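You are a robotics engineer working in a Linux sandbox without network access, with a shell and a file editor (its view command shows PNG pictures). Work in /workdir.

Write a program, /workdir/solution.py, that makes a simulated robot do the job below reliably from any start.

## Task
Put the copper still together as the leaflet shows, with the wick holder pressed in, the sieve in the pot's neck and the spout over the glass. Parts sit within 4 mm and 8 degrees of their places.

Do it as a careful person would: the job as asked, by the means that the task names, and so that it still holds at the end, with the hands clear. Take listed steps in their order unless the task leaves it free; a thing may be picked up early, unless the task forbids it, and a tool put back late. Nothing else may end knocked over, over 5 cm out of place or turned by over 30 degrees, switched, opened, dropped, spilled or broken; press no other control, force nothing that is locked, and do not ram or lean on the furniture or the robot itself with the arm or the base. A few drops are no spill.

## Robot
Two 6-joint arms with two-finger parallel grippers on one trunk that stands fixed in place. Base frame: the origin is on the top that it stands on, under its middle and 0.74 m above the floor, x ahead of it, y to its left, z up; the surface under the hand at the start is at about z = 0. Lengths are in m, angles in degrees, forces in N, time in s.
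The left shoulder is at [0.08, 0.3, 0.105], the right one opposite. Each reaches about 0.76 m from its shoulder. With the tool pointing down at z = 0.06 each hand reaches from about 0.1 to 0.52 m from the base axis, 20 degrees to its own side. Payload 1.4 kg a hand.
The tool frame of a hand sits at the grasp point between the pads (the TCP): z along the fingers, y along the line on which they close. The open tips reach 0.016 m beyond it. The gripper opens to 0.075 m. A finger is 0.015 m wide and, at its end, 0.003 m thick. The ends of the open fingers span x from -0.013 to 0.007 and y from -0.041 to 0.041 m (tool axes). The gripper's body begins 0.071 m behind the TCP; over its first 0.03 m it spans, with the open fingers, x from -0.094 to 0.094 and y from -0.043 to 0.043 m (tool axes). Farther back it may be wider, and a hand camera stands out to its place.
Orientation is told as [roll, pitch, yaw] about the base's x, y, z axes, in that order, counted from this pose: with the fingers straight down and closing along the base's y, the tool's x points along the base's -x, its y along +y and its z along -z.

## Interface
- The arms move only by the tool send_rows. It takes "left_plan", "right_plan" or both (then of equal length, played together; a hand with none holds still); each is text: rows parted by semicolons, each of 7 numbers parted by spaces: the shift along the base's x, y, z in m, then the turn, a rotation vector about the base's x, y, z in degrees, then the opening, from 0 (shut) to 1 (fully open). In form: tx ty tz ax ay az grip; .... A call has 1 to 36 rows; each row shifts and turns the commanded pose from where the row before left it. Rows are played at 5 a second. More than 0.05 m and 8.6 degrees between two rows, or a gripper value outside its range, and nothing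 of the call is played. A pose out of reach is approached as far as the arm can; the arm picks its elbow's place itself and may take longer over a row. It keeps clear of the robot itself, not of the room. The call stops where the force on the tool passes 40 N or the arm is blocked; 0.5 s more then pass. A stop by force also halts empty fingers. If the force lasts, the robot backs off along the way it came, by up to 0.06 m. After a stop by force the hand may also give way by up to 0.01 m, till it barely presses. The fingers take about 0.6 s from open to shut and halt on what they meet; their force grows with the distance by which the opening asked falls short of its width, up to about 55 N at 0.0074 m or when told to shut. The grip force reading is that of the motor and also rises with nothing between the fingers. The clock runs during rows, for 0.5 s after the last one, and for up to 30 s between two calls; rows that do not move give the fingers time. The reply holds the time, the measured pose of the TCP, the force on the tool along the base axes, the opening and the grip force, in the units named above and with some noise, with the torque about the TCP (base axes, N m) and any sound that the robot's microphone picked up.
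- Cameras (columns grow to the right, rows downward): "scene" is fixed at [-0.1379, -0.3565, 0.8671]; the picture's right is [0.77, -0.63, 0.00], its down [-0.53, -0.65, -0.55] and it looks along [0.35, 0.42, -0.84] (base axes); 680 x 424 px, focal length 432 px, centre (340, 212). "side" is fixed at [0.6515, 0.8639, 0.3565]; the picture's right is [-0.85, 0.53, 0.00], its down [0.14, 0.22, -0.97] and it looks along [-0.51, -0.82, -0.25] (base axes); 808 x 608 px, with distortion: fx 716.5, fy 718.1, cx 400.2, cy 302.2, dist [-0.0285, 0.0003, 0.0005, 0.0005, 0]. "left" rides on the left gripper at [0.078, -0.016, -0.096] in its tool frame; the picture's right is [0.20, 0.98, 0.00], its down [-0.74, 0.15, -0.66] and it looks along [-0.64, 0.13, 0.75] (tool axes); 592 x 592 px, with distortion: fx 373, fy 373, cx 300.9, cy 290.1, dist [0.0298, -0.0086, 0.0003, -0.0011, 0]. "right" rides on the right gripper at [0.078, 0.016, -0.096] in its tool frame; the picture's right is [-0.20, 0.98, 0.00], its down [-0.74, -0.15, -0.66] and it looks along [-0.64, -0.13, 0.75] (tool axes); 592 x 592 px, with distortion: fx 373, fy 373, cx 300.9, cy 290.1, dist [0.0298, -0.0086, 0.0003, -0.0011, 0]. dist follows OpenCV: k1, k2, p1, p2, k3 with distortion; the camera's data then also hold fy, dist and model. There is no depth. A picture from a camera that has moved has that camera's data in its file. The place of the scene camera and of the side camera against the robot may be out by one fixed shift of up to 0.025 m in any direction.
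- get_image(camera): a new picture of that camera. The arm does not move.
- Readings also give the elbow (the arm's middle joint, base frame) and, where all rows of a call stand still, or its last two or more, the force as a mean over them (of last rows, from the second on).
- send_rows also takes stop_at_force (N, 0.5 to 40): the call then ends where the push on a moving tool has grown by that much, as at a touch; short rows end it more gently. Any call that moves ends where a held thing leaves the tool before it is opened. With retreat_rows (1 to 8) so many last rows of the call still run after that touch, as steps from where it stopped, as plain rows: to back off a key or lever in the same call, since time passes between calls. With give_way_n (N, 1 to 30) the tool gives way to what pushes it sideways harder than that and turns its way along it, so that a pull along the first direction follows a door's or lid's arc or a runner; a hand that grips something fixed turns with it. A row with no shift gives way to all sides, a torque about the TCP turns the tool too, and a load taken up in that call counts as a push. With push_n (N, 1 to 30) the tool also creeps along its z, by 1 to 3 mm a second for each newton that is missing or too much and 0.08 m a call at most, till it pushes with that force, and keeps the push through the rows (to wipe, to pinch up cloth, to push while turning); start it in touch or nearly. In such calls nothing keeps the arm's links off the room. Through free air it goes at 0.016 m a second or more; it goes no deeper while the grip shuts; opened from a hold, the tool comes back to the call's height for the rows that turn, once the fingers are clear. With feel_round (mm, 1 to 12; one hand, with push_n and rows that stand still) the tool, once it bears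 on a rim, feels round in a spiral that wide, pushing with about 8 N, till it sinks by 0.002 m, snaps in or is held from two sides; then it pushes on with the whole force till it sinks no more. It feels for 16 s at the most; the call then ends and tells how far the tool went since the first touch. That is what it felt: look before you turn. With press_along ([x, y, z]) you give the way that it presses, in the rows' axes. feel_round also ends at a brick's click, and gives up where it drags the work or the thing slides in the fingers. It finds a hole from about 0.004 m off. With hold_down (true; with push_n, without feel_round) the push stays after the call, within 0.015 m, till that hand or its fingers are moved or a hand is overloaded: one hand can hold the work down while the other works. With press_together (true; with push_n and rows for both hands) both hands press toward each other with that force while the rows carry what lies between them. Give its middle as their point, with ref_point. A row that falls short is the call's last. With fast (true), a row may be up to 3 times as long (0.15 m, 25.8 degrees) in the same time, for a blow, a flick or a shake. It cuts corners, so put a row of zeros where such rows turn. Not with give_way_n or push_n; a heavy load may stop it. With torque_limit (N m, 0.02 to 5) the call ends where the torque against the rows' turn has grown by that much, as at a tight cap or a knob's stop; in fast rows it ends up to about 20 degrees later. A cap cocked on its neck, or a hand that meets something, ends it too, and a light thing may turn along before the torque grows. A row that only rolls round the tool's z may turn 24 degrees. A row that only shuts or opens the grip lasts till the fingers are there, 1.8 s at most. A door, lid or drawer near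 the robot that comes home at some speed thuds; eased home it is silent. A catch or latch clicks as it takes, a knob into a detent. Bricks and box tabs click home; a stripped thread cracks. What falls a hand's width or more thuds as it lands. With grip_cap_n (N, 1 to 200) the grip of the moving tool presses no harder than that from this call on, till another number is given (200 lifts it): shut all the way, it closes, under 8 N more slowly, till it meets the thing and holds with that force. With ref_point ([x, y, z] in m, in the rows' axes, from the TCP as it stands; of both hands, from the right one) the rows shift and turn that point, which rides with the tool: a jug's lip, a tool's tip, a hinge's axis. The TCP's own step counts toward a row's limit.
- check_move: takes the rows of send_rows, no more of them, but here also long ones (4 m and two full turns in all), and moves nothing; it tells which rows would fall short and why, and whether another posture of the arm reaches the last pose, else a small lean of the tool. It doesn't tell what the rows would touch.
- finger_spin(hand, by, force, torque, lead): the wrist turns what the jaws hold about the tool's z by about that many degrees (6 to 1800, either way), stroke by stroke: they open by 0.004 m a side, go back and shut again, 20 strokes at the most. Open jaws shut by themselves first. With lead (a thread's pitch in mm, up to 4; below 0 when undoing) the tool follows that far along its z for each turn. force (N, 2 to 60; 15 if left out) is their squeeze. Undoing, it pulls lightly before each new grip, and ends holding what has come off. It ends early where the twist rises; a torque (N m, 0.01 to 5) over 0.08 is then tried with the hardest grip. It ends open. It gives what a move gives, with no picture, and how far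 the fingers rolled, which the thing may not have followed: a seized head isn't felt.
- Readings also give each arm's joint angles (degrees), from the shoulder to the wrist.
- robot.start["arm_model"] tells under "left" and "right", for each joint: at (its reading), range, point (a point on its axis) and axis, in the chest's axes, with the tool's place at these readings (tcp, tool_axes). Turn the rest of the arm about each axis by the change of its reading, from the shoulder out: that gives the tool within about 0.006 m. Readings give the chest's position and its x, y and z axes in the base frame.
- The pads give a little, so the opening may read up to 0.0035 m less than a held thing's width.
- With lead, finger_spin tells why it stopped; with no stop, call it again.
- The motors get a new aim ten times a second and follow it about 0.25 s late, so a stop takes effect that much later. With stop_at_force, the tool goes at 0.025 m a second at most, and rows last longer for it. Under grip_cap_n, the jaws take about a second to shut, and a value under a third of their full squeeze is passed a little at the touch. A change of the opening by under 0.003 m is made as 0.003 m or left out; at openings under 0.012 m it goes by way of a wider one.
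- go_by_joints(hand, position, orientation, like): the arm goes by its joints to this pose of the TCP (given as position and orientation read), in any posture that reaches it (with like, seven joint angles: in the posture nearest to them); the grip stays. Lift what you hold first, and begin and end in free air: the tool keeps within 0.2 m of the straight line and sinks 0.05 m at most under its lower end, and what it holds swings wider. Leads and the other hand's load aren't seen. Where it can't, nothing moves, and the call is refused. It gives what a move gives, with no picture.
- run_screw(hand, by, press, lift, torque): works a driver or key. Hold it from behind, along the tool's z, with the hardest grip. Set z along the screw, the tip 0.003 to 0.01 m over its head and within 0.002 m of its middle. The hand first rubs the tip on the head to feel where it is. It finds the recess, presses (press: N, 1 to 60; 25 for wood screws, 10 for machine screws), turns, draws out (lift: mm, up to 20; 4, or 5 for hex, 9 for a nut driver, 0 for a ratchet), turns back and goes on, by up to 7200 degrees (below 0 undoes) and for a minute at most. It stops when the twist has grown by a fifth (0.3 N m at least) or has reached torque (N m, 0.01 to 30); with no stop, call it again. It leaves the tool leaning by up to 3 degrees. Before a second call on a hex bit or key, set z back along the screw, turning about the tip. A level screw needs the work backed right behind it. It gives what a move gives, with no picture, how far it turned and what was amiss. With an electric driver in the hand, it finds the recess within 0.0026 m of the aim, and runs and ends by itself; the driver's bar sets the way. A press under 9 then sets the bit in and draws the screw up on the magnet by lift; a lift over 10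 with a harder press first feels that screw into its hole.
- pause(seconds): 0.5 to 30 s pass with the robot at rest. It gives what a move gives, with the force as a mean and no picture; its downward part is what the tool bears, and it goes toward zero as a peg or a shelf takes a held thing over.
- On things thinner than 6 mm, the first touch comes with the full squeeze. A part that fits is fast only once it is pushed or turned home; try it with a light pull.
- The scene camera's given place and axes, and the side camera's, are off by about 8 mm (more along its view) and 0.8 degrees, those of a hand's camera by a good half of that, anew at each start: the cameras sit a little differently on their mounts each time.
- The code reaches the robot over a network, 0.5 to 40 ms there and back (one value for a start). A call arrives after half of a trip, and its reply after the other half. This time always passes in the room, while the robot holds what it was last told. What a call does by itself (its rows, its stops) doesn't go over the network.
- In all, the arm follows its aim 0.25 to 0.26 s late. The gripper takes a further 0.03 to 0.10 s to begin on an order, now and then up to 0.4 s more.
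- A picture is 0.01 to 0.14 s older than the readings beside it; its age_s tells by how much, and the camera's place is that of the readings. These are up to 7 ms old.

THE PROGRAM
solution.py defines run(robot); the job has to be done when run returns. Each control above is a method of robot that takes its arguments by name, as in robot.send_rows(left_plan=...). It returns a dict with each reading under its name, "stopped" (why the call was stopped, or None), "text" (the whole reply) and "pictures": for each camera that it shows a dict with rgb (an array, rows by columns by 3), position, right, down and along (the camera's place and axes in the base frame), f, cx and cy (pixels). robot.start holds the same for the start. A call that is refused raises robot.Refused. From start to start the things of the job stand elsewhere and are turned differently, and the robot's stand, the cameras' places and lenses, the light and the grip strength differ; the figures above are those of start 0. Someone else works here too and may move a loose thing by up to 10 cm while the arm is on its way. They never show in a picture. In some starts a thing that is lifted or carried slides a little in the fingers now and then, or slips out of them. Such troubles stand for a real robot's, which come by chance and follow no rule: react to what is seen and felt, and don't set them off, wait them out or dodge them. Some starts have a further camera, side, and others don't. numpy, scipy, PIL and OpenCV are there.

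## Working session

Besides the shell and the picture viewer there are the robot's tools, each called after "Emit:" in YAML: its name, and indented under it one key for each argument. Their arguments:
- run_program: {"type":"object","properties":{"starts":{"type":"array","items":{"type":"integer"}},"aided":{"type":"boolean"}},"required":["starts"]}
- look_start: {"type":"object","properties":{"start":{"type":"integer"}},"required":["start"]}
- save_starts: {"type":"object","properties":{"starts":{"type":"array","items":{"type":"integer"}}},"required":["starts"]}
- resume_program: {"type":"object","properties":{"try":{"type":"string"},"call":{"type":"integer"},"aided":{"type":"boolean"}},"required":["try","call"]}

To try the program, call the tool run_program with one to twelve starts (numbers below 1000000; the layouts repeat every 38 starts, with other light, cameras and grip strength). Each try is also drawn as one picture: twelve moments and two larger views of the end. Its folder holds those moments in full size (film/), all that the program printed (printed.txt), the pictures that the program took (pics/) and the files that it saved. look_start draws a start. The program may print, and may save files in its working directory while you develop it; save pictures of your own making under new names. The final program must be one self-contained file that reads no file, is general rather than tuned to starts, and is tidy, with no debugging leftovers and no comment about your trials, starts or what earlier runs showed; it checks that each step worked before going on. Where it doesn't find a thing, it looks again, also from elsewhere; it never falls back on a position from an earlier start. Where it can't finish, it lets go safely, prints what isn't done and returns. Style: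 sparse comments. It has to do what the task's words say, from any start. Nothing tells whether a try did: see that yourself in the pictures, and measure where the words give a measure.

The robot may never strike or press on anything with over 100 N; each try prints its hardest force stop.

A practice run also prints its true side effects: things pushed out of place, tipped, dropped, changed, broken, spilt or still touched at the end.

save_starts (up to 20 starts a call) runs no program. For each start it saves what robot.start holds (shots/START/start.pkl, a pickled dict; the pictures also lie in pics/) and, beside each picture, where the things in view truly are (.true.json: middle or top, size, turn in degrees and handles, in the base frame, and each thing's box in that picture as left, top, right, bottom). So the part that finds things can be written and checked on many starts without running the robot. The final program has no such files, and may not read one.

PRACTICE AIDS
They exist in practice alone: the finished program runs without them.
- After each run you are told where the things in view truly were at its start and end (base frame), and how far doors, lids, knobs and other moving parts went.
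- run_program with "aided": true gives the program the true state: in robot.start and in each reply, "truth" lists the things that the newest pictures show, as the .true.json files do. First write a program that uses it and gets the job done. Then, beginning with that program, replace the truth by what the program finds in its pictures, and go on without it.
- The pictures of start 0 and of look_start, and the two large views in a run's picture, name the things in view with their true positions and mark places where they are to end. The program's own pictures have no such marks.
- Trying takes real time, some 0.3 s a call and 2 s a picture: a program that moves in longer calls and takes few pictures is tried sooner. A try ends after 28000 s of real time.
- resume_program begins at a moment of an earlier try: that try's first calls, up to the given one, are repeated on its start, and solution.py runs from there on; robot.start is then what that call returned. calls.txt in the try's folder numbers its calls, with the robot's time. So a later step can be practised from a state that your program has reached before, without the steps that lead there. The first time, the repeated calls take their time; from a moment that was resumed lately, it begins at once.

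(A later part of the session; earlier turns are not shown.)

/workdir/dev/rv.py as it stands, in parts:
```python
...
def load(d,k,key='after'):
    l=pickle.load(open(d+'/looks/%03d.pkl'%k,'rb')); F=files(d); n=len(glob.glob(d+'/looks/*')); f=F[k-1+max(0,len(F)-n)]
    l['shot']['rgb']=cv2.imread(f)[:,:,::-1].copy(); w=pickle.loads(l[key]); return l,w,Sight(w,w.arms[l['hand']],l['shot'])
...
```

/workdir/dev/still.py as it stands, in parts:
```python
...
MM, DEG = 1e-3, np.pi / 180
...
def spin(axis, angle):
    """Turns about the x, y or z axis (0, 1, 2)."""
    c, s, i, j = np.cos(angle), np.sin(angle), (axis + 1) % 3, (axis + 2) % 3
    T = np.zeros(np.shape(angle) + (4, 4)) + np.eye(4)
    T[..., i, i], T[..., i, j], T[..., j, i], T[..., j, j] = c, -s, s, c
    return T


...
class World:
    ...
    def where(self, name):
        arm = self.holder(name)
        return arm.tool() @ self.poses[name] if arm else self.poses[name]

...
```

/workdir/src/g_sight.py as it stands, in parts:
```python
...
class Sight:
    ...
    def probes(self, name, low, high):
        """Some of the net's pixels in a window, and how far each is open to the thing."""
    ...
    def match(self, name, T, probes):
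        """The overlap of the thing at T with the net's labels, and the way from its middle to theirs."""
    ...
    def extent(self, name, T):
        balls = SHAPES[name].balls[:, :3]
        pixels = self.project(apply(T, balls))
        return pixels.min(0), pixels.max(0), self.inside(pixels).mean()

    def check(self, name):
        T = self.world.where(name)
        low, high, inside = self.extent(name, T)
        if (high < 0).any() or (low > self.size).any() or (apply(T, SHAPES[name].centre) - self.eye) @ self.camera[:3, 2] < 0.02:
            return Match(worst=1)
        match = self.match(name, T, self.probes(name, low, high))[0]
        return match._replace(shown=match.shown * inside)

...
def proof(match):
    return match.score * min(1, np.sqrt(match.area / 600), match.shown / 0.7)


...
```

```bash
cd /workdir; grep -n "" runs/034_start230/log.txt | sed -n 458,490p | cut -c1-210; cat dev/rv.py; cat dev/hog.py; cat dev/klabel.py
```

```text
458:  pic 216 c734 l 0.4s pipe:0.00/0 ther:0.83/2057 | pipe[ 0.9 -3.  -0.3]/0.1(0.0) ther[-0.7 -1.  -0.8]/0.0(0.0)
459:  pic 217 c736 l 0.4s glas:0.02/448 pipe:0.00/0 ther:0.82/3557 | pipe[ 0.9 -3.  -0.3]/0.1(0.0) ther[-0.6 -1.  -0.8]/0.0(0.0)
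460:  pic 218 c739 l 0.3s glas:0.02/100 pipe:0.00/0 ther:0.80/4917 | pipe[ 0.9 -3.  -0.3]/0.1(0.0) ther[-0.6 -1.  -0.8]/0.0(0.0)
461:  pic 219 c743 l 0.3s pipe:0.00/0 ther:0.80/5080 | pipe[ 0.9 -3.  -0.3]/0.1(0.0) ther[-0.7 -0.5 -0. ]/0.4(1.0)
462:ADVANCE thermometer call 743 t 1275 cpu 144
463:  plan thermometer left w 29 gap 43 d 0 lay lean None 49 3.4s
464:  lay thermometer 
465:  pic 220 c746 l 0.4s ther:0.46/4926 | pipe[ 0.9 -3.  -0.3]/0.1(0.0) ther[-1.7 -4.1  0.1]/57.1(58.0)
466:  pic 221 c747 l 0.3s ther:0.51/4751 | pipe[ 0.9 -3.  -0.3]/0.1(0.0) ther[-1.7 -4.  -0.1]/56.6(58.0)
467:  release left 
468:  pic 222 c752 l 0.5s ther:0.74/3458 | pipe[ 0.9 -3.  -0.3]/0.1(0.0) ther[-2.1 -4.1 -0.6]/56.3(57.0)
469:ADVANCE thermometer call 752 t 1296 cpu 149
470:  plan thermometer right w 30 gap 44 d 12 seat lean 26 82 0.2s
471:  pick thermometer 
472:  pic 223 c756 r 0.5s pipe:0.00/0 pot:0.14/268 triv:0.29/340 ther:0.63/1630 | pipe[ 0.9 -3.  -0.3]/0.1(0.0) ther[-1.7 -3.  -0.1]/56.9(57.0)
473:  pic 224 c758 r 0.5s pipe:0.00/0 ther:0.75/3176 | pipe[ 0.9 -3.  -0.3]/0.1(0.0) ther[-1.6 -2.9 -0.1]/56.8(57.0)
474:  pic 225 c761 r 0.3s pipe:0.00/0 ther:0.81/4746 | pipe[ 0.9 -3.  -0.3]/0.1(0.0) ther[-1.6 -2.9 -0.2]/56.8(57.0)
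475:  pic 226 c768 r 0.3s pipe:0.00/0 ther:0.78/5259 | pipe[ 0.8 -3.  -0.3]/0.1(0.0) ther[-1.5 -3.2  0.4]/57.4(57.0)
476:ADVANCE thermometer call 768 t 1321 cpu 151
477:  plan thermometer right w 29 gap 43 d 0 seat lean None 83 0.1s
478:  insert thermometer 
479:  pic 227 c770 r 0.2s pipe:0.82/28639 ther:0.60/4308 | pipe[ 0.9 -3.3 -0.6]/0.2(0.0) ther[ 2.1 -3.8  0.3]/0.1(0.0)
480:  pic 228 c772 r 0.3s pipe:0.77/30561 ther:0.54/4691 | pipe[ 0.9 -3.3 -0.6]/0.3(0.0) ther[ 2.5 -3.2  1.2]/0.4(1.0)
481:  pic 229 c773 r 0.3s pipe:0.77/29837 ther:0.49/4263 | pipe[ 0.9 -3.4 -0.6]/0.3(0.0) ther[ 2.3 -3.3  1.1]/0.7(1.0)
482:  pic 230 c782 r 0.3s pipe:0.77/30256 ther:0.67/4517 | pipe[-0.1 -3.5 -0.6]/0.4(0.0) ther[ 1.9 -3.6  1. ]/0.5(0.0)
483:  release right 
484:  forget thermometer
485:  pic 231 c786 r 0.3s pipe:0.76/22659 ther:0.12/1878 | pipe[-0.1 -3.5 -0.6]/0.4(0.0)
486:ADVANCE thermometer call 786 t 1345 cpu 153
487:  pic 232 c788 r 0.4s coil:0.09/325 pipe:0.00/0 burn:0.02/102 | pipe[-0.1 -3.6 -0.7]/0.4(0.0)
488:  pic 233 c790 r 0.4s glas:0.11/264 pipe:0.80/5131 burn:0.48/461 | pipe[ 0.3 -3.1 -0.6]/0.4(0.0)
489:  pic 234 c792 r 0.4s pipe:0.56/1412 burn:0.31/633 | pipe[ 0.3 -3.  -0.6]/0.3(0.0)
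490:  pic 235 c794 l 0.3s colu:0.41/1873 pipe:0.00/0 | pipe[ 0.3 -3.  -0.6]/0.3(0.0)
"""rv.py RUN pic,pic,... [net|fit|both|redo]: overlays for the pictures of a run"""
import os,sys; os.environ.setdefault('OPENBLAS_NUM_THREADS','1')
from truth import *
import pickle,glob,mont
COL=np.random.default_rng(1).integers(40,255,(256,3)).astype('u1'); COL[0]=0; COL[1]=(60,60,60); COL[255]=255
def files(d): return [f for f in sorted(glob.glob(d+'/pics/*.png'),key=lambda f:int(f.split('/')[-1].split('_')[0])) if not f.split('/')[-1].startswith('000_') and 'scene' not in f]
def load(d,k,key='after'):
    l=pickle.load(open(d+'/looks/%03d.pkl'%k,'rb')); F=files(d); n=len(glob.glob(d+'/looks/*')); f=F[k-1+max(0,len(F)-n)]
    l['shot']['rgb']=cv2.imread(f)[:,:,::-1].copy(); w=pickle.loads(l[key]); return l,w,Sight(w,w.arms[l['hand']],l['shot'])
def draw(s,scale=1):
    im=cv2.resize(s.rgb[:,:,::-1],None,fx=scale,fy=scale,interpolation=cv2.INTER_CUBIC); w=s.world
    for o in s.outlines([n for n in w.poses if s.in_view(n)]+[0,1]):
        p=(s.project(apply(s.frame(o.body),o.points))+.5)*scale-.5
        for x,y in np.rint(p).astype(int): im[y:y+1+(scale>2),x:x+1+(scale>2)]=(0,255,0)
    return im
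def net(s,scale=1): return cv2.resize(COL[s.labels],None,fx=2*scale,fy=2*scale,interpolation=cv2.INTER_NEAREST)
if __name__=='__main__':
    d=glob.glob('/workdir/runs/*'+sys.argv[1])[-1]; mode=sys.argv[3] if len(sys.argv)>3 else 'fit'; ims=[]; tags=[]; zoom=sys.argv[4] if len(sys.argv)>4 else None
    for k in map(int,sys.argv[2].split(',')):
        l,w,s=load(d,k,'before' if mode=='redo' else 'after'); sc=3 if zoom else 1
        if mode=='redo': print(k,{n:round(m.score,2) for n,m in s.absorb([n for n in SHAPES if n not in l['done']]).items()})
        for im in ([draw(s,sc)] if mode!='net' else [])+([net(s,sc)] if mode in('net','both') else []):
            if zoom:
                c=s.project((w.centre(zoom) if zoom in w.poses else s.tool[:3,3])[None])[0]; h=int(sys.argv[5]) if len(sys.argv)>5 else 74
                im=cv2.getRectSubPix(im,(6*h,int(4.5*h)),tuple(map(float,c*sc)))
            ims.append(im[::-1,::-1].copy()); tags.append(str(k))
    n=len(ims); mont.mont(ims,2 if n<=4 else 3 if n<=9 and mode!='both' else 4,'/workdir/tmp/a.jpg',(592,448) if n<=4 else (444,336),tags)
"""hog.py WORKER [START]: trains the shared weights; ../tmp/lr.txt holds 'lr first last' (linear decay between those steps)"""
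from train import *
k=int(sys.argv[1]); os.nice(19); SH='/workdir/tmp/shared.f32'; sizes=[(a+1,b) for a,b in shapes()]; ends=np.cumsum([a*b for a,b in sizes])
if len(sys.argv)>2: np.concatenate([w.ravel() for w in pickle.load(open(sys.argv[2],'rb'))]+[[0]]).astype(F).tofile(SH)
mem=np.asarray(np.memmap(SH,F,'r+')); W=[mem[e-a*b:e].reshape(a,b) for (a,b),e in zip(sizes,ends)]
def mapped(f):
    b='/workdir/tmp/bin/'+os.path.basename(f)
    if not os.path.exists(b+'.idx'):
        D=pickle.load(open(f,'rb')); at=0; tmp='%s.%d'%(b,k)
        with open(tmp,'wb') as o:
            for d in D:
                for key in('jpg','png'): x=d[key].ravel(); o.write(x.tobytes()); d[key]=(at,at+len(x)); at+=len(x)
        os.replace(tmp,b); pickle.dump(D,open(tmp,'wb')); os.replace(tmp,b+'.idx')
    D=pickle.load(open(b+'.idx','rb')); m=np.asarray(np.memmap(b,'u1','r'))
    for d in D:
        for key in('jpg','png'): d[key]=m[d[key][0]:d[key][1]]
    return D
os.makedirs('/workdir/tmp/bin',exist_ok=True)
rng=np.random.default_rng(); have={}; M=[0*w for w in W]; S=[0*w for w in W]; E=[w.copy() for w in W]; it=0; run=[]
while True:
    if it%500==0:
        files=sorted(glob.glob('/workdir/data/s[0-9]*.pkl')+glob.glob('/workdir/data/j0*.pkl'))
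        if set(files)!=set(have):
            have={f:have.get(f) or mapped(f) for f in files}; D=[d for f in files for d in have[f]]
            feeds=[(Feed(D,rng,160),4),(Feed(D,rng,192),3),(Feed(D,rng,160),4),(Feed(D,rng,320),1)]; print(len(D),'pictures',flush=True)
    if it%50==0: lr,first,last=map(float,open('/workdir/tmp/lr.txt').read().split())
    if mem[-1]>=last: break
    it+=1; mem[-1]+=1; G=None; C=[w.copy() for w in W]
    for feed,count in feeds:
        loss,g=grads(C,*feed.batch(count),rng); run.append(loss); G=g if G is None else [a+b for a,b in zip(G,g)]
    gn=np.sqrt(sum((g*g).sum() for g in G)); ref=gn if it==1 else .98*ref+.02*min(gn,2*ref); G=[g*F(min(1,1.5*ref/gn)) for g in G]
    a=F(lr*min(1,it/60)*min(1,(last-mem[-1])/(last-first)+.01))
    for i,(w,g,m,s) in enumerate(zip(W,G,M,S)):
        m*=.93; m+=.07*g; s*=.99; s+=.01*g*g; ad=m/(np.sqrt(s/(1-.99**it))+1e-12)
        if i<len(W)-1: w[:-1]-=a*(ortho(.93*m[:-1]+.07*g[:-1])*F(max(1,w.shape[1]/w.shape[0])**.5)+.012*w[:-1]); w[-1]-=.3*a*ad[-1]
        else: w-=.4*a*ad
        E[i]+=.005*(w-E[i])
    if it%500==0 and k==0: pickle.dump(E,open('/workdir/data/ema.tmp','wb')); os.replace('/workdir/data/ema.tmp','/workdir/data/ema.pkl')
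    if it%2000==0: print(int(mem[-1]),'%.4f'%np.mean(run),flush=True); run=[]
if k==0: pickle.dump(E,open('/workdir/data/ema.pkl','wb'))
"""klabel.py RUNGLOB...: labels for the pictures of truth-free runs, fallen parts included"""
from label import *
import rv,wrap,collections
from wrap import mid
LIMIT={'glass':.1,'leaflet':.1,'board':.12}
def frac(s,n,sig=1.2): return support(s,[n],sig).get(n,(0,0))
def truths(l): return {NAMES[t['name']]:t for t in l['truth'] or [] if t['name'] in NAMES}
def same(a,b): return norm(np.subtract(a['centre'],b['centre']))<.0018 and abs(a['tilt']-b['tilt'])<2 and (abs((a['yaw']-b['yaw']+180)%360-180)<4)
def agrees(w,n,t,G,tol=.005):
    T=w.where(n); ok=norm(apply(T,mid(n))-apply(G,np.array(t['centre'])))<tol and abs(tilt(T)/DEG-t['tilt'])<8
    if ok and n in FOLDS and t['tilt']<3: ok=apart(T,turned_like(n,G@from_truth(t),T))<.009
    return ok
def candidates(n,t):
    c=np.array(t['centre']); rolls={'coil':range(0,360,20),'pail':range(0,360,15),'trivet':range(0,120,10),'pipe':range(0,360,5)}.get(n,[0]); out=[]
    for roll in rolls:
        for lie in (range(0,360,10) if n in('pail','pipe','trivet') else range(0,360,15)):
            R=spin(2,(t['yaw']+lie)*DEG)@spin(1,t['tilt']*DEG)@spin(2,roll*DEG); T=pose(R[:3,:3],c-R[:3,:3]@mid(n)); low=lowest(n,T)
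            if lie==0 and low<-.003: break
            out.append((T,low))
    if out and min(abs(l) for _,l in out)<.002 and n in('pipe','trivet'): out=[o for o in out if abs(o[1])<.003]
    return [T for T,_ in out]
def run(d):
    N=len(glob.glob(d+'/looks/*')); L=[pickle.load(open(d+'/looks/%03d.pkl'%k,'rb')) for k in range(1,N+1)]; TR=[truths(l) for l in L]; W=[pickle.loads(l['after']) for l in L]
    pipe=next(t['pipe'] for t in TR if 'pipe' in t); B=shift(np.array(pipe['centre'])*[1,1,0]+(-.14,.3606,0))@spin(2,-np.pi/2)
    Gs=[w.poses['board']@inv(B) if 'board' in w.poses else None for w in W]
    pairs=[[(apply(inv(G),apply(w.where(n),mid(n))),np.array(t['centre'])) for n,t in tr.items() if n in PARTS and n in w.poses and w.proof[n]>.6 and not w.holder(n) and agrees(w,n,t,G,.008)] if G is not None else [] for w,tr,G in zip(W,TR,Gs)]
    for k in range(N):
        P=[p for j in range(max(0,k-12),min(N,k+13)) for p in pairs[j]]
        if Gs[k] is not None and len(P)>5: Gs[k]=Gs[k]@shift(np.median([a-b for a,b in P],0)*[1,1,0])
    # rest episodes of lying parts
    eps=[]; cur={}; at=[{} for _ in L]
    for k,tr in enumerate(TR):
        for n,t in tr.items():
            if n=='leaflet' or W[k].holder(n): continue
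            if n not in cur or not same(cur[n]['t'],t): cur[n]=dict(n=n,t=t,ks=[],T=None); eps.append(cur[n])
            cur[n]['ks'].append(k); at[k][n]=cur[n]
    S={}
    def sight(k):
        if k not in S:
            if len(S)>12: S.pop(next(iter(S)))
            S[k]=rv.load(d,k+1)[2]
        return S[k]
    info=[]
    for e in eps:
        n,t=e['n'],e['t']; ks=[k for k in e['ks'] if Gs[k] is not None]
        if t['tilt']<3 or (t['tilt']>178 and n not in FOLDS and n!='coil'): e['T']=from_truth(t); continue
        if not ks or all(n in W[k].poses and agrees(W[k],n,t,Gs[k]) for k in ks if k>20): continue
        views=[]
        for k in ks:
            w=W[k]; a=w.arms[L[k]['hand']]; cam=a.tool()@a.lens(); c=apply(Gs[k],np.array(t['centre'])); v=apply(inv(cam),c)
            if v[2]>.05 and abs(v[0]/v[2])<.7 and -.7<v[1]/v[2]<.2: views.append((norm(v),k))
        views=[k for r,k in sorted(views)[:5] if r<.45]
        if not views: continue
        def trial(T,rounds,views):
            tot=cnt=0
            for k in views:
                s=sight(k); w=s.world; st=w.state(); had=dict(w.proof); w.poses[n]=Gs[k]@T; doubt=np.zeros(len(w.cov)); doubt[w.slots[n]]=[.001,.001,.0007,.04,.04,.04]
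                if rounds: s.fit([n],rounds,np.diag(doubt**2)); T=inv(Gs[k])@w.poses[n]
                a,b=frac(s,n,1.2 if rounds else 2.5); tot+=a-.15*b; cnt+=b
                w.restore(st); s.aim()
            return tot,T,cnt
        def overlap(T):
            tot=0
            for k in views[:3]:
                s=sight(k); key=(id(e),k)
                if getattr(s,'key',None)!=key:
                    p=s.project(apply(Gs[k],np.array(t['centre']))[None])[0]; r=SHAPES[n].radius*s.focal/norm(apply(Gs[k],np.array(t['centre']))-s.eye); s.key=key
                    s.pr=s.probes(n,p-r,p+r); s.fg=s.pr.chance[:,len(LABELS)+2:len(LABELS)+14].sum(1)
                tt,_=SHAPES[n].cast(Gs[k]@T,s.eye,s.pr.rays); dr=tt<s.pr.depth+.002
                tot+=s.pr.shares@(dr*s.fg)/(s.pr.shares@np.maximum(dr,s.fg*(s.pr.depth>1))+1)
            return tot
        still.LABEL_TRUST=.15; C=candidates(n,t)
        if not C: continue
        if len(C)>48: C=sorted(C,key=lambda T:-overlap(T))[:48 if n!='coil' else 90]
        res=sorted([trial(T,[],views[:3]) for T in C],key=lambda r:-r[0])
        res=sorted([trial(T,[(6,2.5),(4,1.3)],views) for _,T,_ in res[:5]],key=lambda r:-r[0]); tot,T,cnt=res[0]
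        good=tot/max(cnt,1)>(-.05 if n=='glass' else .02) and norm(apply(T,mid(n))-t['centre'])<.005
        info.append('%s%d:%d/%.2f%s'%(n[:4],t['tilt'],len(e['ks']),tot/max(cnt,1),'' if good else '!'))
        if good: e['T']=T; e['fallen']=True
    out=[]; still.LABEL_TRUST=0; last={}
    for k in range(N):
        s=sight(k); w=s.world; G=Gs[k]; tr=TR[k]; ign=[]; sup={}; fallen=[]; last.update(tr)
        if G is None or w.proof['board']<.6 or w.cov.diagonal()[w.slots[s.arm.hand][3]]>(1.2*DEG)**2: continue
        for n in PARTS:
            if w.holder(n): continue
            if n in tr:
                e=at[k][n]
                if n in w.poses and agrees(w,n,tr[n],G) and not e.get('fallen'): continue
                w.poses.pop(n,None)
                if e['T'] is not None: w.poses[n]=G@e['T']; fallen+=[n] if tr[n]['tilt']>3 else []
                else: ign.append((apply(G,np.array(tr[n]['centre'])),SHAPES[n].radius*1.25,n))
            elif n in w.poses and not(n in last and agrees(w,n,last[n],G)): del w.poses[n]
        for n in [n for n in w.poses if s.in_view(n)]:
            a,b=frac(s,n)
            if b<8: continue
            st=w.state(); doubt=np.zeros(len(w.cov)); doubt[w.slots[n]]=[.001]*3+[.003 if n in FIXTURES else .02]*3
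            if b>25 and a<.6*b:
                s.fit([n],[(4,2),(4,1.2)],np.diag(doubt**2)); a2,b2=frac(s,n)
                if a2-.15*b2>a-.15*b+1: a,b=a2,b2
                else: w.restore(st); s.aim()
            sup[n]=(a,b); bad=b>40 and a/b<LIMIT.get(n,.17)
            if n in tr and w.holder(n): bad|=not agrees(w,n,tr[n],G,.008) or (not agrees(w,n,tr[n],G,.004) and a<.4*b)
            if bad:
                ign.append((w.centre(n),SHAPES[n].radius*1.2,n))
                if n in tr and n!='leaflet': ign.append((apply(G,np.array(tr[n]['centre'])),SHAPES[n].radius*1.2,n))
        if 'leaflet' in tr and 'leaflet' not in w.poses: ign.append((apply(G,np.array(tr['leaflet']['centre'])),.27,'sheet'))
        lab=render(s,[(c,r) for c,r,n in ign if n not in FIXTURES])
        for n in {n for _,_,n in ign if n in FIXTURES}:
            m=((OWNER[np.minimum(lab,len(OWNER)-1)]==NUMBER[n])&(lab<255)).astype('u1'); e=cv2.morphologyEx(m,cv2.MORPH_GRADIENT,np.ones((13,13),'u1'))>0
            lab[e&((m>0)|(lab==0))]=255
        a,b=np.sum(list(sup.values())+[(0,1)],0); bad=sorted({n for _,_,n in ign})
        odd=[n for n in w.poses if n in PARTS and n not in('wick','coil','thermometer') and tilt(w.where(n))>.5 and sup.get(n,(0,0))[1]>40 and n not in bad]
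        x=train.pack(s.rgb[:,:,::-1],lab,qa=a/b if b>60 else .5,sup=sup,file=(d,k+1),bad=bad,load=s.arm.load,odd=odd,boost={NUMBER[n]:4 for n in odd})
        if x['spots']: out.append(x)
        S.pop(k)
    return out,info
if __name__=='__main__':
    for g in sys.argv[1:]:
        for d in sorted(glob.glob('/workdir/runs/'+g)):
            out='/workdir/data/new/j%s.pkl'%d.split('/')[-1]; t=time.process_time()
            if os.path.exists(out) or os.path.exists(out.replace('/new','')): continue
            try: D,info=run(d)
            except Exception: import traceback; traceback.print_exc(); continue
            pickle.dump(D,open(out,'wb'))
            print(d[-12:],len(D),'qa %.2f'%np.median([x['qa'] for x in D]),dict(collections.Counter(n[:4] for x in D for n in x['bad'])),*info,'%.0fs'%(time.process_time()-t),flush=True)
```

```bash
cd /workdir/dev; python3 rv.py 034_start230 220,229,231,233 both thermometer 74; python3 cal.py ../data/ema.pkl ../data/w_new.pkl 0.7 2>&1 | tail -5; cat cal.py | head -30
```

```text
"""cal.py IN OUT ALPHA: takes the training's class weights out of the last bias"""
from train import *
W=pickle.load(open(sys.argv[1],'rb')); W[-1][-1]-=float(sys.argv[3])*np.log(CW[:NC]); pickle.dump(W,open(sys.argv[2],'wb'))
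```

View /workdir/tmp/a.jpg

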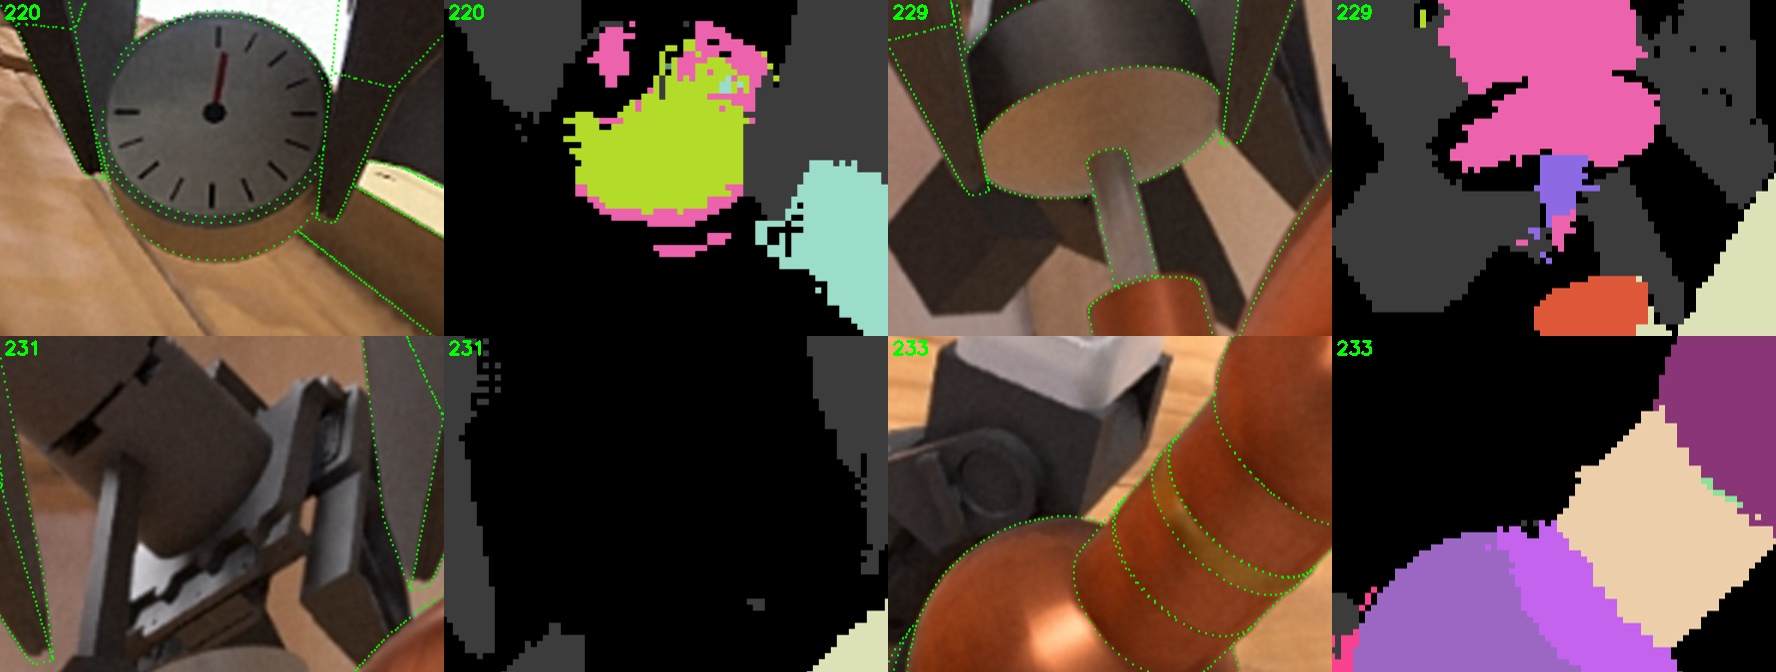

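```bash
cd /workdir/dev; (nohup python3 klabel.py '033*' '034*' > ../tmp/kl.log 2>&1 &) ; cat ed.py; cat train.py | head -90; cat ../src/f_net.py; ls ../data | wc -l; ls ../data | tail -30 | tr '\n' ' '
```

```text
def sub(f,a,b):
    p='/workdir/src/'+f; s=open(p).read(); assert s.count(a)==1,(f,s.count(a),a); open(p,'w').write(s.replace(a,b))
import os,sys; os.environ.setdefault('OPENBLAS_NUM_THREADS','1')
import numpy as np,cv2,pickle,time,glob
from scipy.linalg.blas import sgemm
cv2.setNumThreads(1)
from still import LABELS,OWNER,SHAPES
NC=len(LABELS); F=np.float32
WID=[24,40,48,64,64]; HEAD=32
def shapes():
    S=[(9*12,WID[0])]
    for l,b in zip(range(1,5),(1,2,1,2)):
        S+=[(4*WID[l-1],WID[l])]+[(9*WID[l],WID[l])]*b
    for l in (3,2,1): S+=[(WID[l+1],WID[l]),(9*WID[l],WID[l])]
    return S+[(WID[1],4*HEAD),(WID[0],HEAD),(HEAD,NC)]
def init(rng):
    W=[]
    for i,(a,b) in enumerate(shapes()):
        w=np.zeros((a+1,b),F); w[:-1]=rng.normal(0,1,(a,b))*np.sqrt((0.6 if a%9==0 and i else 1.3)/a); W.append(w)
    W[-1][:-1]*=.3; W[-1][-1,2:]=-3
    return W
def acc(c,a,b): sgemm(1.,b.T,a.T,1.,c.T,overwrite_c=True)
class V:
    def __init__(s,x): s.x=x; s.g=None
    def add(s,g): s.g=g if s.g is None else s.g+g
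class Tape:
    def __init__(s,W): s.W=W; s.G=[None]*len(W); s.i=0; s.t=[]
    def conv(s,v,relu=False,need=True):
        i=s.i; s.i+=1; W=s.W[i]; n,h,w,c=v.x.shape; co=W.shape[1]
        if len(W)==c+1:
            X=v.x.reshape(-1,c); y=X@W[:-1]; y+=W[-1]
            if relu: np.maximum(y,0,out=y)
            o=V(y.reshape(n,h,w,co))
            def back():
                g=o.g.reshape(-1,co)
                if relu: g=g*(y>0)
                s.G[i]=np.r_[X.T@g,np.ones((1,len(g)),F)@g]; v.add((g@W[:-1].T).reshape(v.x.shape))
        else:
            R=w+1; M=n*(h+1)*R; P=np.zeros((M+2*R+2,c),F); P[R+1:R+1+M].reshape(n,h+1,R,c)[:,:h,:w]=v.x
            offs=[a*R+b for a in range(3) for b in range(3)]; Y=np.empty((M,co),F); Y[:]=W[-1]; B=2048
            for m in range(0,M,B):
                e=min(M,m+B)
                for k,f in enumerate(offs): acc(Y[m:e],P[m+f:e+f],W[k*c:(k+1)*c])
            y=Y.reshape(n,h+1,R,co)[:,:h,:w]; y=np.maximum(y,0) if relu else y.copy(); o=V(y)
            def back():
                Q=np.zeros((M+2*R+2,co),F); g=Q[R+1:R+1+M]; g.reshape(n,h+1,R,co)[:,:h,:w]=o.g*(y>0) if relu else o.g
                G=np.zeros_like(W); G[-1]=np.ones(M,F)@g; D=np.zeros((M,c),F) if need else None
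                WT=[np.ascontiguousarray(W[k*c:(k+1)*c].T) for k in range(9)]
                for m in range(0,M,B):
                    e=min(M,m+B)
                    for k,f in enumerate(offs):
                        sgemm(1.,g[m:e].T,P[m+f:e+f].T,1.,G[k*c:(k+1)*c].T,trans_b=True,overwrite_c=True)
                        if need: acc(D[m:e],Q[m+2*R+2-f:e+2*R+2-f],WT[k])
                s.G[i]=G
                if need: v.add(D.reshape(n,h+1,R,c)[:,:h,:w])
        s.t.append(back); return o
    def op(s,v,f,b):
        o=V(f(v.x)); s.t.append(lambda:v.add(b(o.g))); return o
    def plus(s,a,b,relu=False):
        y=a.x+b.x
        if relu: np.maximum(y,0,out=y)
        o=V(y)
        def back():
            g=o.g*(y>0) if relu else o.g; a.add(g); b.add(g)
        s.t.append(back); return o
def fold(x): n,h,w,c=x.shape; return x.reshape(n,h//2,2,w//2,2*c).swapaxes(2,3).reshape(n,h//2,w//2,4*c)
def unfold(x): n,h,w,c=x.shape; return x.reshape(n,h,w,2,c//2).swapaxes(2,3).reshape(n,2*h,2*w,c//4)
def halve(g): g=g[:,::2]+g[:,1::2]; return g[:,:,::2]+g[:,:,1::2]
def net(t,x):
    sk=[t.conv(V(fold(x)),True,False)]
    for b in (1,2,1,2):
        v=t.conv(t.op(sk[-1],fold,unfold),True)
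        for _ in range(b): v=t.plus(v,t.conv(v,True))
        sk.append(v)
    for s in sk[3:0:-1]:
        v=t.plus(t.op(t.conv(v),lambda x:x.repeat(2,1).repeat(2,2),halve),s,True); v=t.plus(v,t.conv(v,True))
    a=t.op(t.conv(v),unfold,fold)
    return t.plus(a,t.conv(sk[0]),True)
CW=np.r_[.5,.5,[{'leaflet':.4,'board':.6,'board strip':.6,'board rack':.7,'pot':1,'pail':1,'pail inside':1}.get(l,5 if l in('wick tip','wick plug','thermometer stem') else 3 if l.split()[0] in('wick','thermometer','sieve') or l in('pail spout','pipe end','pipe well','coil stem','trivet leg') else 1.5) for l in LABELS[2:]],np.zeros(256-NC)].astype(F)
def grads(W,x,lab,rng):
    t=Tape(W); v=net(t,x); n,h,w,c=v.x.shape
    L=fold(lab[...,None]).reshape(-1,4); edge=np.stack([cv2.morphologyEx(l[::2,::2],cv2.MORPH_GRADIENT,np.ones((3,3),'u1'))>0 for l in lab]).ravel()
    cw=CW[L]; wt=cw.max(1)*(cw.min(1)>0)*(1+2*edge); keep=np.where(edge,1,np.where(L[:,0]>1,.4,.15)).astype(F)
    i=np.flatnonzero((rng.random(len(L),F)<keep)&(wt>0)); wt=(wt[i]/keep[i]/len(L)).astype(F); L=L[i]
    X=v.x.reshape(-1,c)[i]; z=W[-1][:-1].T@X.T+W[-1][-1][:,None]; z-=z.max(0); p=np.exp(np.maximum(z,-30)); s=p.sum(0); p/=s; a=np.arange(len(i))
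    loss=float(wt@(np.log(s)-z[L.T,a].mean(0)))
    for k in range(4): p[L[:,k],a]-=.25
    p*=wt; t.G[-1]=np.r_[X.T@p.T,p.sum(1)[None]]; g=np.zeros((n*h*w,c),F); g[i]=p.T@W[-1][:-1].T; v.g=g.reshape(v.x.shape)
    while t.t: t.t.pop()()
    return loss,t.G
def ortho(g):
    X=g/(np.linalg.norm(g)+1e-12); T=X.shape[0]>X.shape[1]; X=X.T if T else X
from e_motion import *


# ---------------------------------------------------------------- telling the parts in a picture

LAYER_SIZES = [(108, 24), (96, 40), (360, 40), (160, 48), (432, 48), (432, 48), (192, 64), (576, 64), (256, 64), (576, 64),
               (576, 64), (64, 64), (576, 64), (64, 48), (432, 48), (48, 40), (360, 40), (40, 128), (24, 32), (32, 42)]


def fold(x):
    h, w, c = x.shape
    return x.reshape(h // 2, 2, w // 2, 2, c).swapaxes(1, 2).reshape(h // 2, w // 2, 4 * c)


def unfold(x):
    h, w, c = x.shape
    return x.reshape(h, w, 2, 2, c // 4).swapaxes(1, 2).reshape(2 * h, 2 * w, c // 4)


def double(x):
    return x.repeat(2, 0).repeat(2, 1)


def relu(x):
    return np.maximum(x, 0)


def convolve(x, weights):
    """A 1 x 1 or 3 x 3 convolution; the last row of the weights is the bias."""
    h, w, c = x.shape
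    if len(weights) == c + 1:
        return (x.reshape(-1, c) @ weights[:-1] + weights[-1]).reshape(h, w, -1)
    flat, size = np.pad(x, ((1, 2), (1, 1), (0, 0))).reshape(-1, c), h * (w + 2)
    flat = np.concatenate([flat[k:len(flat) - 2 + k] for k in range(3)], 1)
    y = sum(flat[k * (w + 2):][:size] @ weights[3 * c * k:3 * c * (k + 1)] for k in range(3))
    return y.reshape(h, w + 2, -1)[:, :w] + weights[-1]


def segment(rgb, layers):
    """A small U-Net: the chance of each label, at half the picture's size."""
    layers = iter(layers)

    def conv(x):
        return convolve(x, next(layers))

    h, w = rgb.shape[:2]
    x = np.pad(rgb, ((0, -h % 32), (0, -w % 32), (0, 0)), 'edge').astype(np.float32) / 64 - 2
    skips = [relu(conv(fold(x)))]
    for blocks in (1, 2, 1, 2):
        x = relu(conv(fold(skips[-1])))
        for _ in range(blocks):
            x = x + relu(conv(x))
        skips.append(x)
    for skip in skips[3:0:-1]:
        x = relu(double(conv(x)) + skip)
        x = x + relu(conv(x))
    x = conv(relu(unfold(conv(x)) + conv(skips[0])))[:h // 2, :w // 2]
    x = np.exp(x - x.max(-1, keepdims=True))
    return x / x.sum(-1, keepdims=True)


@cache
def layers():
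    """Unpacks the weights: first a scale and a bias for each layer's outputs, then the rest as whole numbers."""
    data, (rows, columns) = zlib.decompress(base64.b64decode(WEIGHTS)), np.transpose(LAYER_SIZES)
    heads = np.split(np.frombuffer(data, '<f4', 2 * columns.sum()), 2 * np.cumsum(columns)[:-1])
    bodies = np.split(np.frombuffer(data, np.int8, offset=8 * columns.sum()), np.cumsum(rows * columns)[:-1])
    return [np.r_[body.reshape(-1, n) * head[:n], [head[n:]]] for head, body, n in zip(heads, bodies, columns)]
123
s56.pkl s57.pkl s58.pkl s59.pkl s60.pkl s61.pkl s62.pkl s63.pkl s64.pkl s65.pkl s66.pkl s67.pkl s68.pkl s69.pkl s70.pkl s71.pkl s72.pkl s73.pkl s74.pkl s75.pkl val w.pkl w0.pkl w1.pkl w2.pkl w3.pkl w3g.pkl w4a.pkl w4b.pkl w_new.pkl 
```

```bash
cd /workdir; grep -n "" runs/034_start232/log.txt | grep -n "pail" | cut -d: -f2- | cut -c1-150 | sed -n 1,75p
```

```text
9:  pic 9 c21 r 0.4s coil:0.24/274 pail:0.92/10423 | pail[-1.6  7.3 -0.2]/0.0(0.0)
10:  pic 10 c23 r 0.7s pail:0.20/103 wick:0.76/1602 | wick[ 1.1  7.5 -0.2]/88.3(90.0)
167:ADVANCE pail call 312 t 481 cpu 62
169:  pic 87 c314 r 0.3s boar:0.00/0 pail:0.91/21949 | pail[-9.1 18.4 -0.2]/0.0(0.0)
170:  pic 88 c316 r 0.4s boar:0.87/19138 pail:0.88/26574 | pail[-9.  19.5 -0.1]/0.0(0.0)
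171:  pic 89 c318 r 0.6s boar:0.88/12636 pail:0.85/20978 | pail[-8.8 19.5 -0.1]/0.0(0.0)
172:  pic 90 c320 r 0.4s boar:0.75/14147 coil:0.19/456 pail:0.89/29360 | pail[-8.7 19.5 -0.1]/0.0(0.0)
173:  plan pail right w 4 gap 24 d 7 lay lean 15 15 0.3s
174:  pick pail 
175:  pic 91 c322 r 0.7s boar:0.87/29856 pail:0.91/22501 | pail[16.1 13.9 -0.1]/0.0(0.0)
176:  pic 92 c324 r 0.6s boar:0.87/33603 pail:0.93/32702 | pail[16.2 13.9 -0.1]/0.0(0.0)
177:  pic 93 c328 r 0.6s boar:0.84/39349 pail:0.94/45868 | pail[16.2 13.9 -0.1]/0.0(0.0)
178:  pic 94 c334 r 0.5s boar:0.89/37454 pail:0.93/48448 | pail[17.6 13.2 -0.9]/1.5(1.0)
179:ADVANCE pail call 334 t 514 cpu 67
180:  plan pail right w 6 gap 24 d 0 lay lean None 15 0.2s
181:  lay pail 
182:  pic 95 c337 r 0.4s boar:0.77/15402 pail:0.92/49067 | pail[-8.3 13.1 -1.1]/0.5(0.0)
184:  pic 96 c342 r 0.5s boar:0.86/24711 pail:0.93/32127 | pail[-8.1 12.7 -0.2]/0.2(0.0)
185:ADVANCE pail call 342 t 532 cpu 69
187:  pic 97 c344 r 0.6s boar:0.91/41547 pail:0.90/21249 | pail[-8.2 12.8  0.1]/0.1(0.0)
188:  pic 98 c346 r 0.6s boar:0.89/35674 coil:0.33/1081 pail:0.91/20880 | pail[-8.5 12.9 -0.2]/0.0(0.0)
189:  pic 99 c348 r 0.6s boar:0.89/55656 pail:0.93/29273 wick:0.35/105 | pail[-8.6 13.  -0.2]/0.0(0.0)
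190:  pic 100 c350 r 0.6s boar:0.94/51280 pail:0.93/22313 | pail[-8.6 13.  -0.2]/0.0(0.0)
191:  plan pail left w 4 gap 24 d 7 lay lean 15 15 0.3s
192:  pick pail 
193:  pic 101 c353 l 0.4s boar:0.89/30083 coil:0.40/195 pail:0.91/20184 | pail[-20.4  -5.7  -0.1]/0.0(0.0)
194:  pic 102 c355 l 0.5s boar:0.87/27573 pail:0.92/30685 | pail[-20.4  -5.8  -0.1]/0.1(0.0)
195:  pic 103 c359 l 0.4s boar:0.92/23331 pail:0.93/41743 | pail[-20.4  -5.9  -0. ]/0.1(0.0)
196:  pic 104 c366 l 0.2s boar:0.92/22766 pail:0.91/45209 | pail[-19.5  -6.8  -0.1]/1.2(1.0)
197:ADVANCE pail call 366 t 577 cpu 74
198:  plan pail left w 6 gap 24 d 0 lay lean None 15 0.2s
199:  lay pail 
200:  pic 105 c368 l 0.4s boar:0.73/7769 pail:0.89/44345 | pail[  3.1 -21.7  -0.4]/0.5(1.0)
202:  pic 106 c373 l 0.7s boar:0.88/17020 ther:0.50/385 pail:0.91/31708 glas:0.13/367 | pail[  3.2 -21.2  -0.7]/0.2(0.0)
203:ADVANCE pail call 373 t 588 cpu 75
205:  pic 107 c375 l 0.5s boar:0.86/24805 pot:0.43/484 coil:0.41/834 pail:0.92/22939 | pail[  3.  -21.3  -0.4]/0.2(0.0)
206:  pic 108 c377 r 0.5s boar:0.00/0 colu:0.14/1112 pail:0.89/15020 | pail[  2.7 -20.8   0.3]/0.2(0.0)
207:  pic 109 c379 r 0.3s boar:0.92/56982 pail:0.90/19385 | pail[  2.5 -20.8   0.4]/0.2(0.0)
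208:  pic 110 c381 l 0.5s boar:0.91/28239 coil:0.43/575 pail:0.93/21871 glas:0.27/128 | pail[  2.6 -20.8   0.3]/0.2(0.0)
209:  plan pail left w 4 gap 24 d 7 lay lean 7 8 0.2s
210:  pick pail 
211:  pic 111 c384 l 0.5s boar:0.88/22049 pail:0.92/23543 | pail[  3.3 -20.8   0.3]/0.2(0.0)
212:  pic 112 c386 l 0.5s boar:0.83/21895 pail:0.93/28013 wick:0.47/225 | pail[  3.3 -20.8   0.3]/0.2(0.0)
213:  pic 113 c389 l 0.5s boar:0.84/16649 ther:0.26/171 pail:0.92/38336 | pail[  3.3 -20.8   0.3]/0.2(0.0)
214:  pic 114 c393 l 0.4s boar:0.87/15221 pail:0.91/41390 | pail[  5.  -21.9  -0.3]/0.7(1.0)
215:ADVANCE pail call 393 t 622 cpu 80
216:  plan pail left w 6 gap 24 d 0 lay lean None 8 0.2s
217:  lay pail 
218:  pic 115 c395 l 0.3s boar:0.91/25321 pail:0.91/41664 | pail[25.  -6.9  0.1]/0.8(1.0)
220:  pic 116 c400 l 0.4s boar:0.92/24172 pail:0.91/29119 | pail[25.2 -7.2  0.7]/0.2(0.0)
221:ADVANCE pail call 400 t 635 cpu 81
223:  pic 117 c402 l 0.4s boar:0.88/7600 pot:0.22/257 pail:0.92/23557 | pail[25.3 -7.1  0.8]/0.2(0.0)
224:  pic 118 c404 l 0.3s boar:0.92/21719 pail:0.92/27589 | pail[25.3 -7.2  0.4]/0.2(0.0)
225:  pic 119 c406 l 0.2s boar:0.00/0 pail:0.90/33937 | pail[25.1 -7.1  0.7]/0.2(0.0)
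226:  pic 120 c408 l 0.3s boar:0.00/0 pail:0.89/35750 | pail[25.  -7.2  0.7]/0.2(0.0)
227:  plan pail left w 4 gap 24 d 7 lay lean 8 8 0.2s
228:  pick pail 
229:  pic 121 c410 l 0.4s boar:0.92/24976 pail:0.91/23955 | pail[26.2 -4.8  0.7]/0.2(0.0)
230:  pic 122 c412 l 0.4s boar:0.94/26168 pail:0.92/27567 | pail[26.2 -4.8  0.8]/0.2(0.0)
231:  pic 123 c415 l 0.5s boar:0.91/29455 pail:0.92/37524 | pail[26.1 -4.8  0.8]/0.2(0.0)
232:  pic 124 c420 l 0.3s boar:0.90/29524 pail:0.90/40263 | pail[25.8 -4.9  0.4]/0.2(0.0)
233:ADVANCE pail call 420 t 661 cpu 85
234:  plan pail left w 6 gap 24 d 0 lay lean None 8 0.2s
235:  lay pail 
236:  pic 125 c422 l 0.3s boar:0.94/23499 pail:0.92/40909 | pail[23.1 -9.1  0.7]/0.9(1.0)
238:  pic 126 c427 l 0.4s boar:0.92/22543 pail:0.92/28210 | pail[24.  -9.2  0.3]/0.4(0.0)
239:ADVANCE pail call 427 t 669 cpu 86
241:  pic 127 c429 l 0.4s boar:0.90/11973 pail:0.93/23068 | pail[24.  -9.2  0.7]/0.3(0.0)
242:  pic 128 c431 l 0.4s boar:0.90/12920 pail:0.89/26780 | pail[23.8 -9.   0.8]/0.3(0.0)
243:  pic 129 c433 l 0.4s boar:0.87/14385 coil:0.31/226 pail:0.88/42792 | pail[23.9 -9.1  0.8]/0.4(0.0)
244:  pic 130 c435 l 0.3s boar:0.92/17880 pail:0.92/33319 | pail[23.9 -9.2  0.8]/0.4(0.0)
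245:  plan pail left w 4 gap 24 d 7 lay lean 7 8 0.2s
246:  pick pail 
247:  pic 131 c437 l 0.4s boar:0.91/21394 pail:0.89/24426 | pail[9.2 9.8 0.9]/0.4(0.0)
248:  pic 132 c439 l 0.4s boar:0.93/23504 pail:0.91/27888 | pail[9.2 9.8 0.8]/0.4(0.0)
```

```bash
cd /workdir/dev; python3 rv.py 034_start232 87,88,89,90,97,98,99,100,107,108,109,110 fit
```

```text
(no output)
```

View /workdir/tmp/a.jpg

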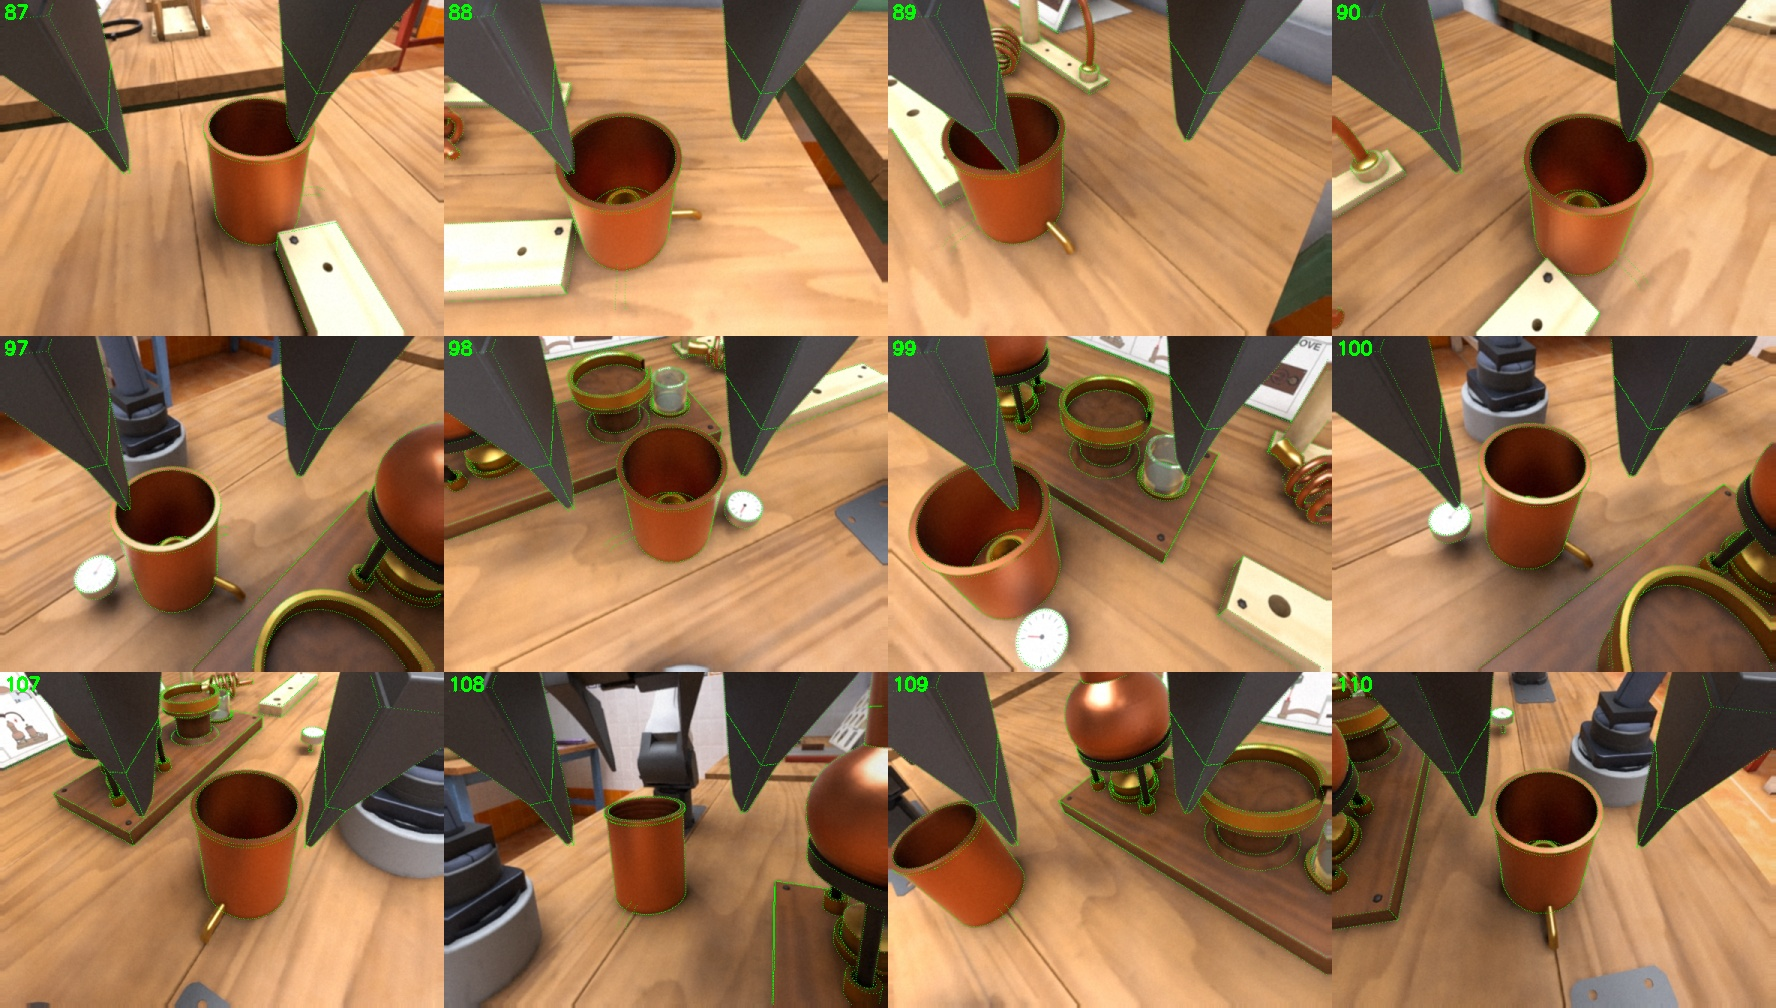

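```bash
cd /workdir/dev; cat > t1.py <<'E'
import rv,glob
from truth import *
d=glob.glob('/workdir/runs/034_start232')[0]
for k in (87,88,89,97,100,107,110):
    l,w,s=rv.load(d,k,'after'); T=w.where('pail'); pr=s.probes('pail',*s.extent('pail',T)[:2]); old=s.check('pail')
    R=[s.match('pail',T@spin(2,a*DEG),pr)[0] for a in np.arange(0,360,7.5)]; b=max(R,key=lambda m:m.spout)
    print(k,np.round(old,2),np.round(b,2),(s.labels==still.SPOUT).sum()*4,round(w.proof['pail'],2))
E
python3 t1.py; cat truth.py | head -20
```

```text
"""Development only: a world made from the truth."""
from still import *
NAMES={'spirit burner':'burner','iron trivet':'trivet','copper pot':'pot','herb sieve':'sieve','copper column':'column','copper onion dome':'dome','small glass':'glass','copper cooling pail':'pail','copper coil':'coil','swan neck pipe':'pipe','round thermometer':'thermometer','wick holder':'wick','leaflet':'leaflet'}
def from_truth(t,lie=0,roll=0):
    n=NAMES[t['name']]; R=spin(2,t['yaw']*DEG)
    if t['tilt']>3: R=spin(2,(t['yaw']+lie)*DEG)@spin(1,t['tilt']*DEG)@spin(2,roll*DEG)
    mid=np.array([{'pail':.013,'pipe':.065}.get(n,0),0,t['size'][2]/2])
    return pose(R[:3,:3],np.array(t['centre'])-R[:3,:3]@mid)
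def poses_from(truth):
    P={NAMES[t['name']]:from_truth(t) for t in truth if t['name'] in NAMES}
    c=np.array([t for t in truth if 'swan' in t['name']][0]['centre'])*[1,1,0]
    P['board']=shift(c+(-.14,.3606,0))@spin(2,-np.pi/2)
    return P
class Fake:
    """A robot that does exactly what it is told."""
    class Refused(Exception): pass
    def __init__(s):
        s.T={h:pose(DOWN,[.398,.295*SIDE[h],.118]) for h in SIDE}; s.g=dict.fromkeys(SIDE,1.); s.t=0; s.calls=0; s.start=s.reply()
    def reply(s):
        r={'stopped':None,'text':'','t':s.t}Traceback (most recent call last):
  File "/workdir/dev/t1.py", line 7, in <module>
    print(k,np.round(old,2),np.round(b,2),(s.labels==still.SPOUT).sum()*4,round(w.proof['pail'],2))
                                                     ^^^^^
NameError: name 'still' is not defined. Did you mean: 'small'?
```

```bash
cd /workdir/dev; sed -i 's/still.SPOUT/SPOUT/' t1.py; python3 t1.py; grep -n "def match" -A3 ../src/g_sight.py | head -3
```

```text
87 [9.200000e-01 5.000000e-02 2.246703e+04 9.300000e-01 0.000000e+00] [9.300000e-01 9.000000e-02 2.131723e+04 9.000000e-01 0.000000e+00] 0 0.91
88 [8.700000e-01 1.000000e-02 2.727469e+04 9.500000e-01 0.000000e+00] [9.100000e-01 3.900000e-01 2.639107e+04 9.600000e-01 6.869000e+01] 332 0.91
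89 [8.600000e-01 2.000000e-02 2.145572e+04 8.500000e-01 0.000000e+00] [9.300000e-01 5.500000e-01 2.078086e+04 8.400000e-01 1.798300e+02] 520 0.91
97 [9.000000e-01 4.000000e-02 2.175033e+04 9.700000e-01 0.000000e+00] [8.900000e-01 2.900000e-01 2.221707e+04 9.800000e-01 5.135000e+01] 348 0.93
100 [9.300000e-01 7.000000e-02 2.221344e+04 9.900000e-01 0.000000e+00] [9.200000e-01 3.100000e-01 2.286879e+04 1.000000e+00 6.111000e+01] 336 0.93
107 [9.200000e-01 4.000000e-02 2.305274e+04 1.000000e+00 0.000000e+00] [9.400000e-01 5.400000e-01 2.349076e+04 1.000000e+00 2.093800e+02] 476 0.92
110 [9.300000e-01 6.000000e-02 2.173527e+04 1.000000e+00 0.000000e+00] [9.300000e-01 4.600000e-01 2.277744e+04 1.000000e+00 1.929000e+02] 388 0.93
284:    def match(self, name, T, probes):
285-        """The overlap of the thing at T with the net's labels, and the way from its middle to theirs."""
286-        chance, rays, shares, openness, depth = probes
```

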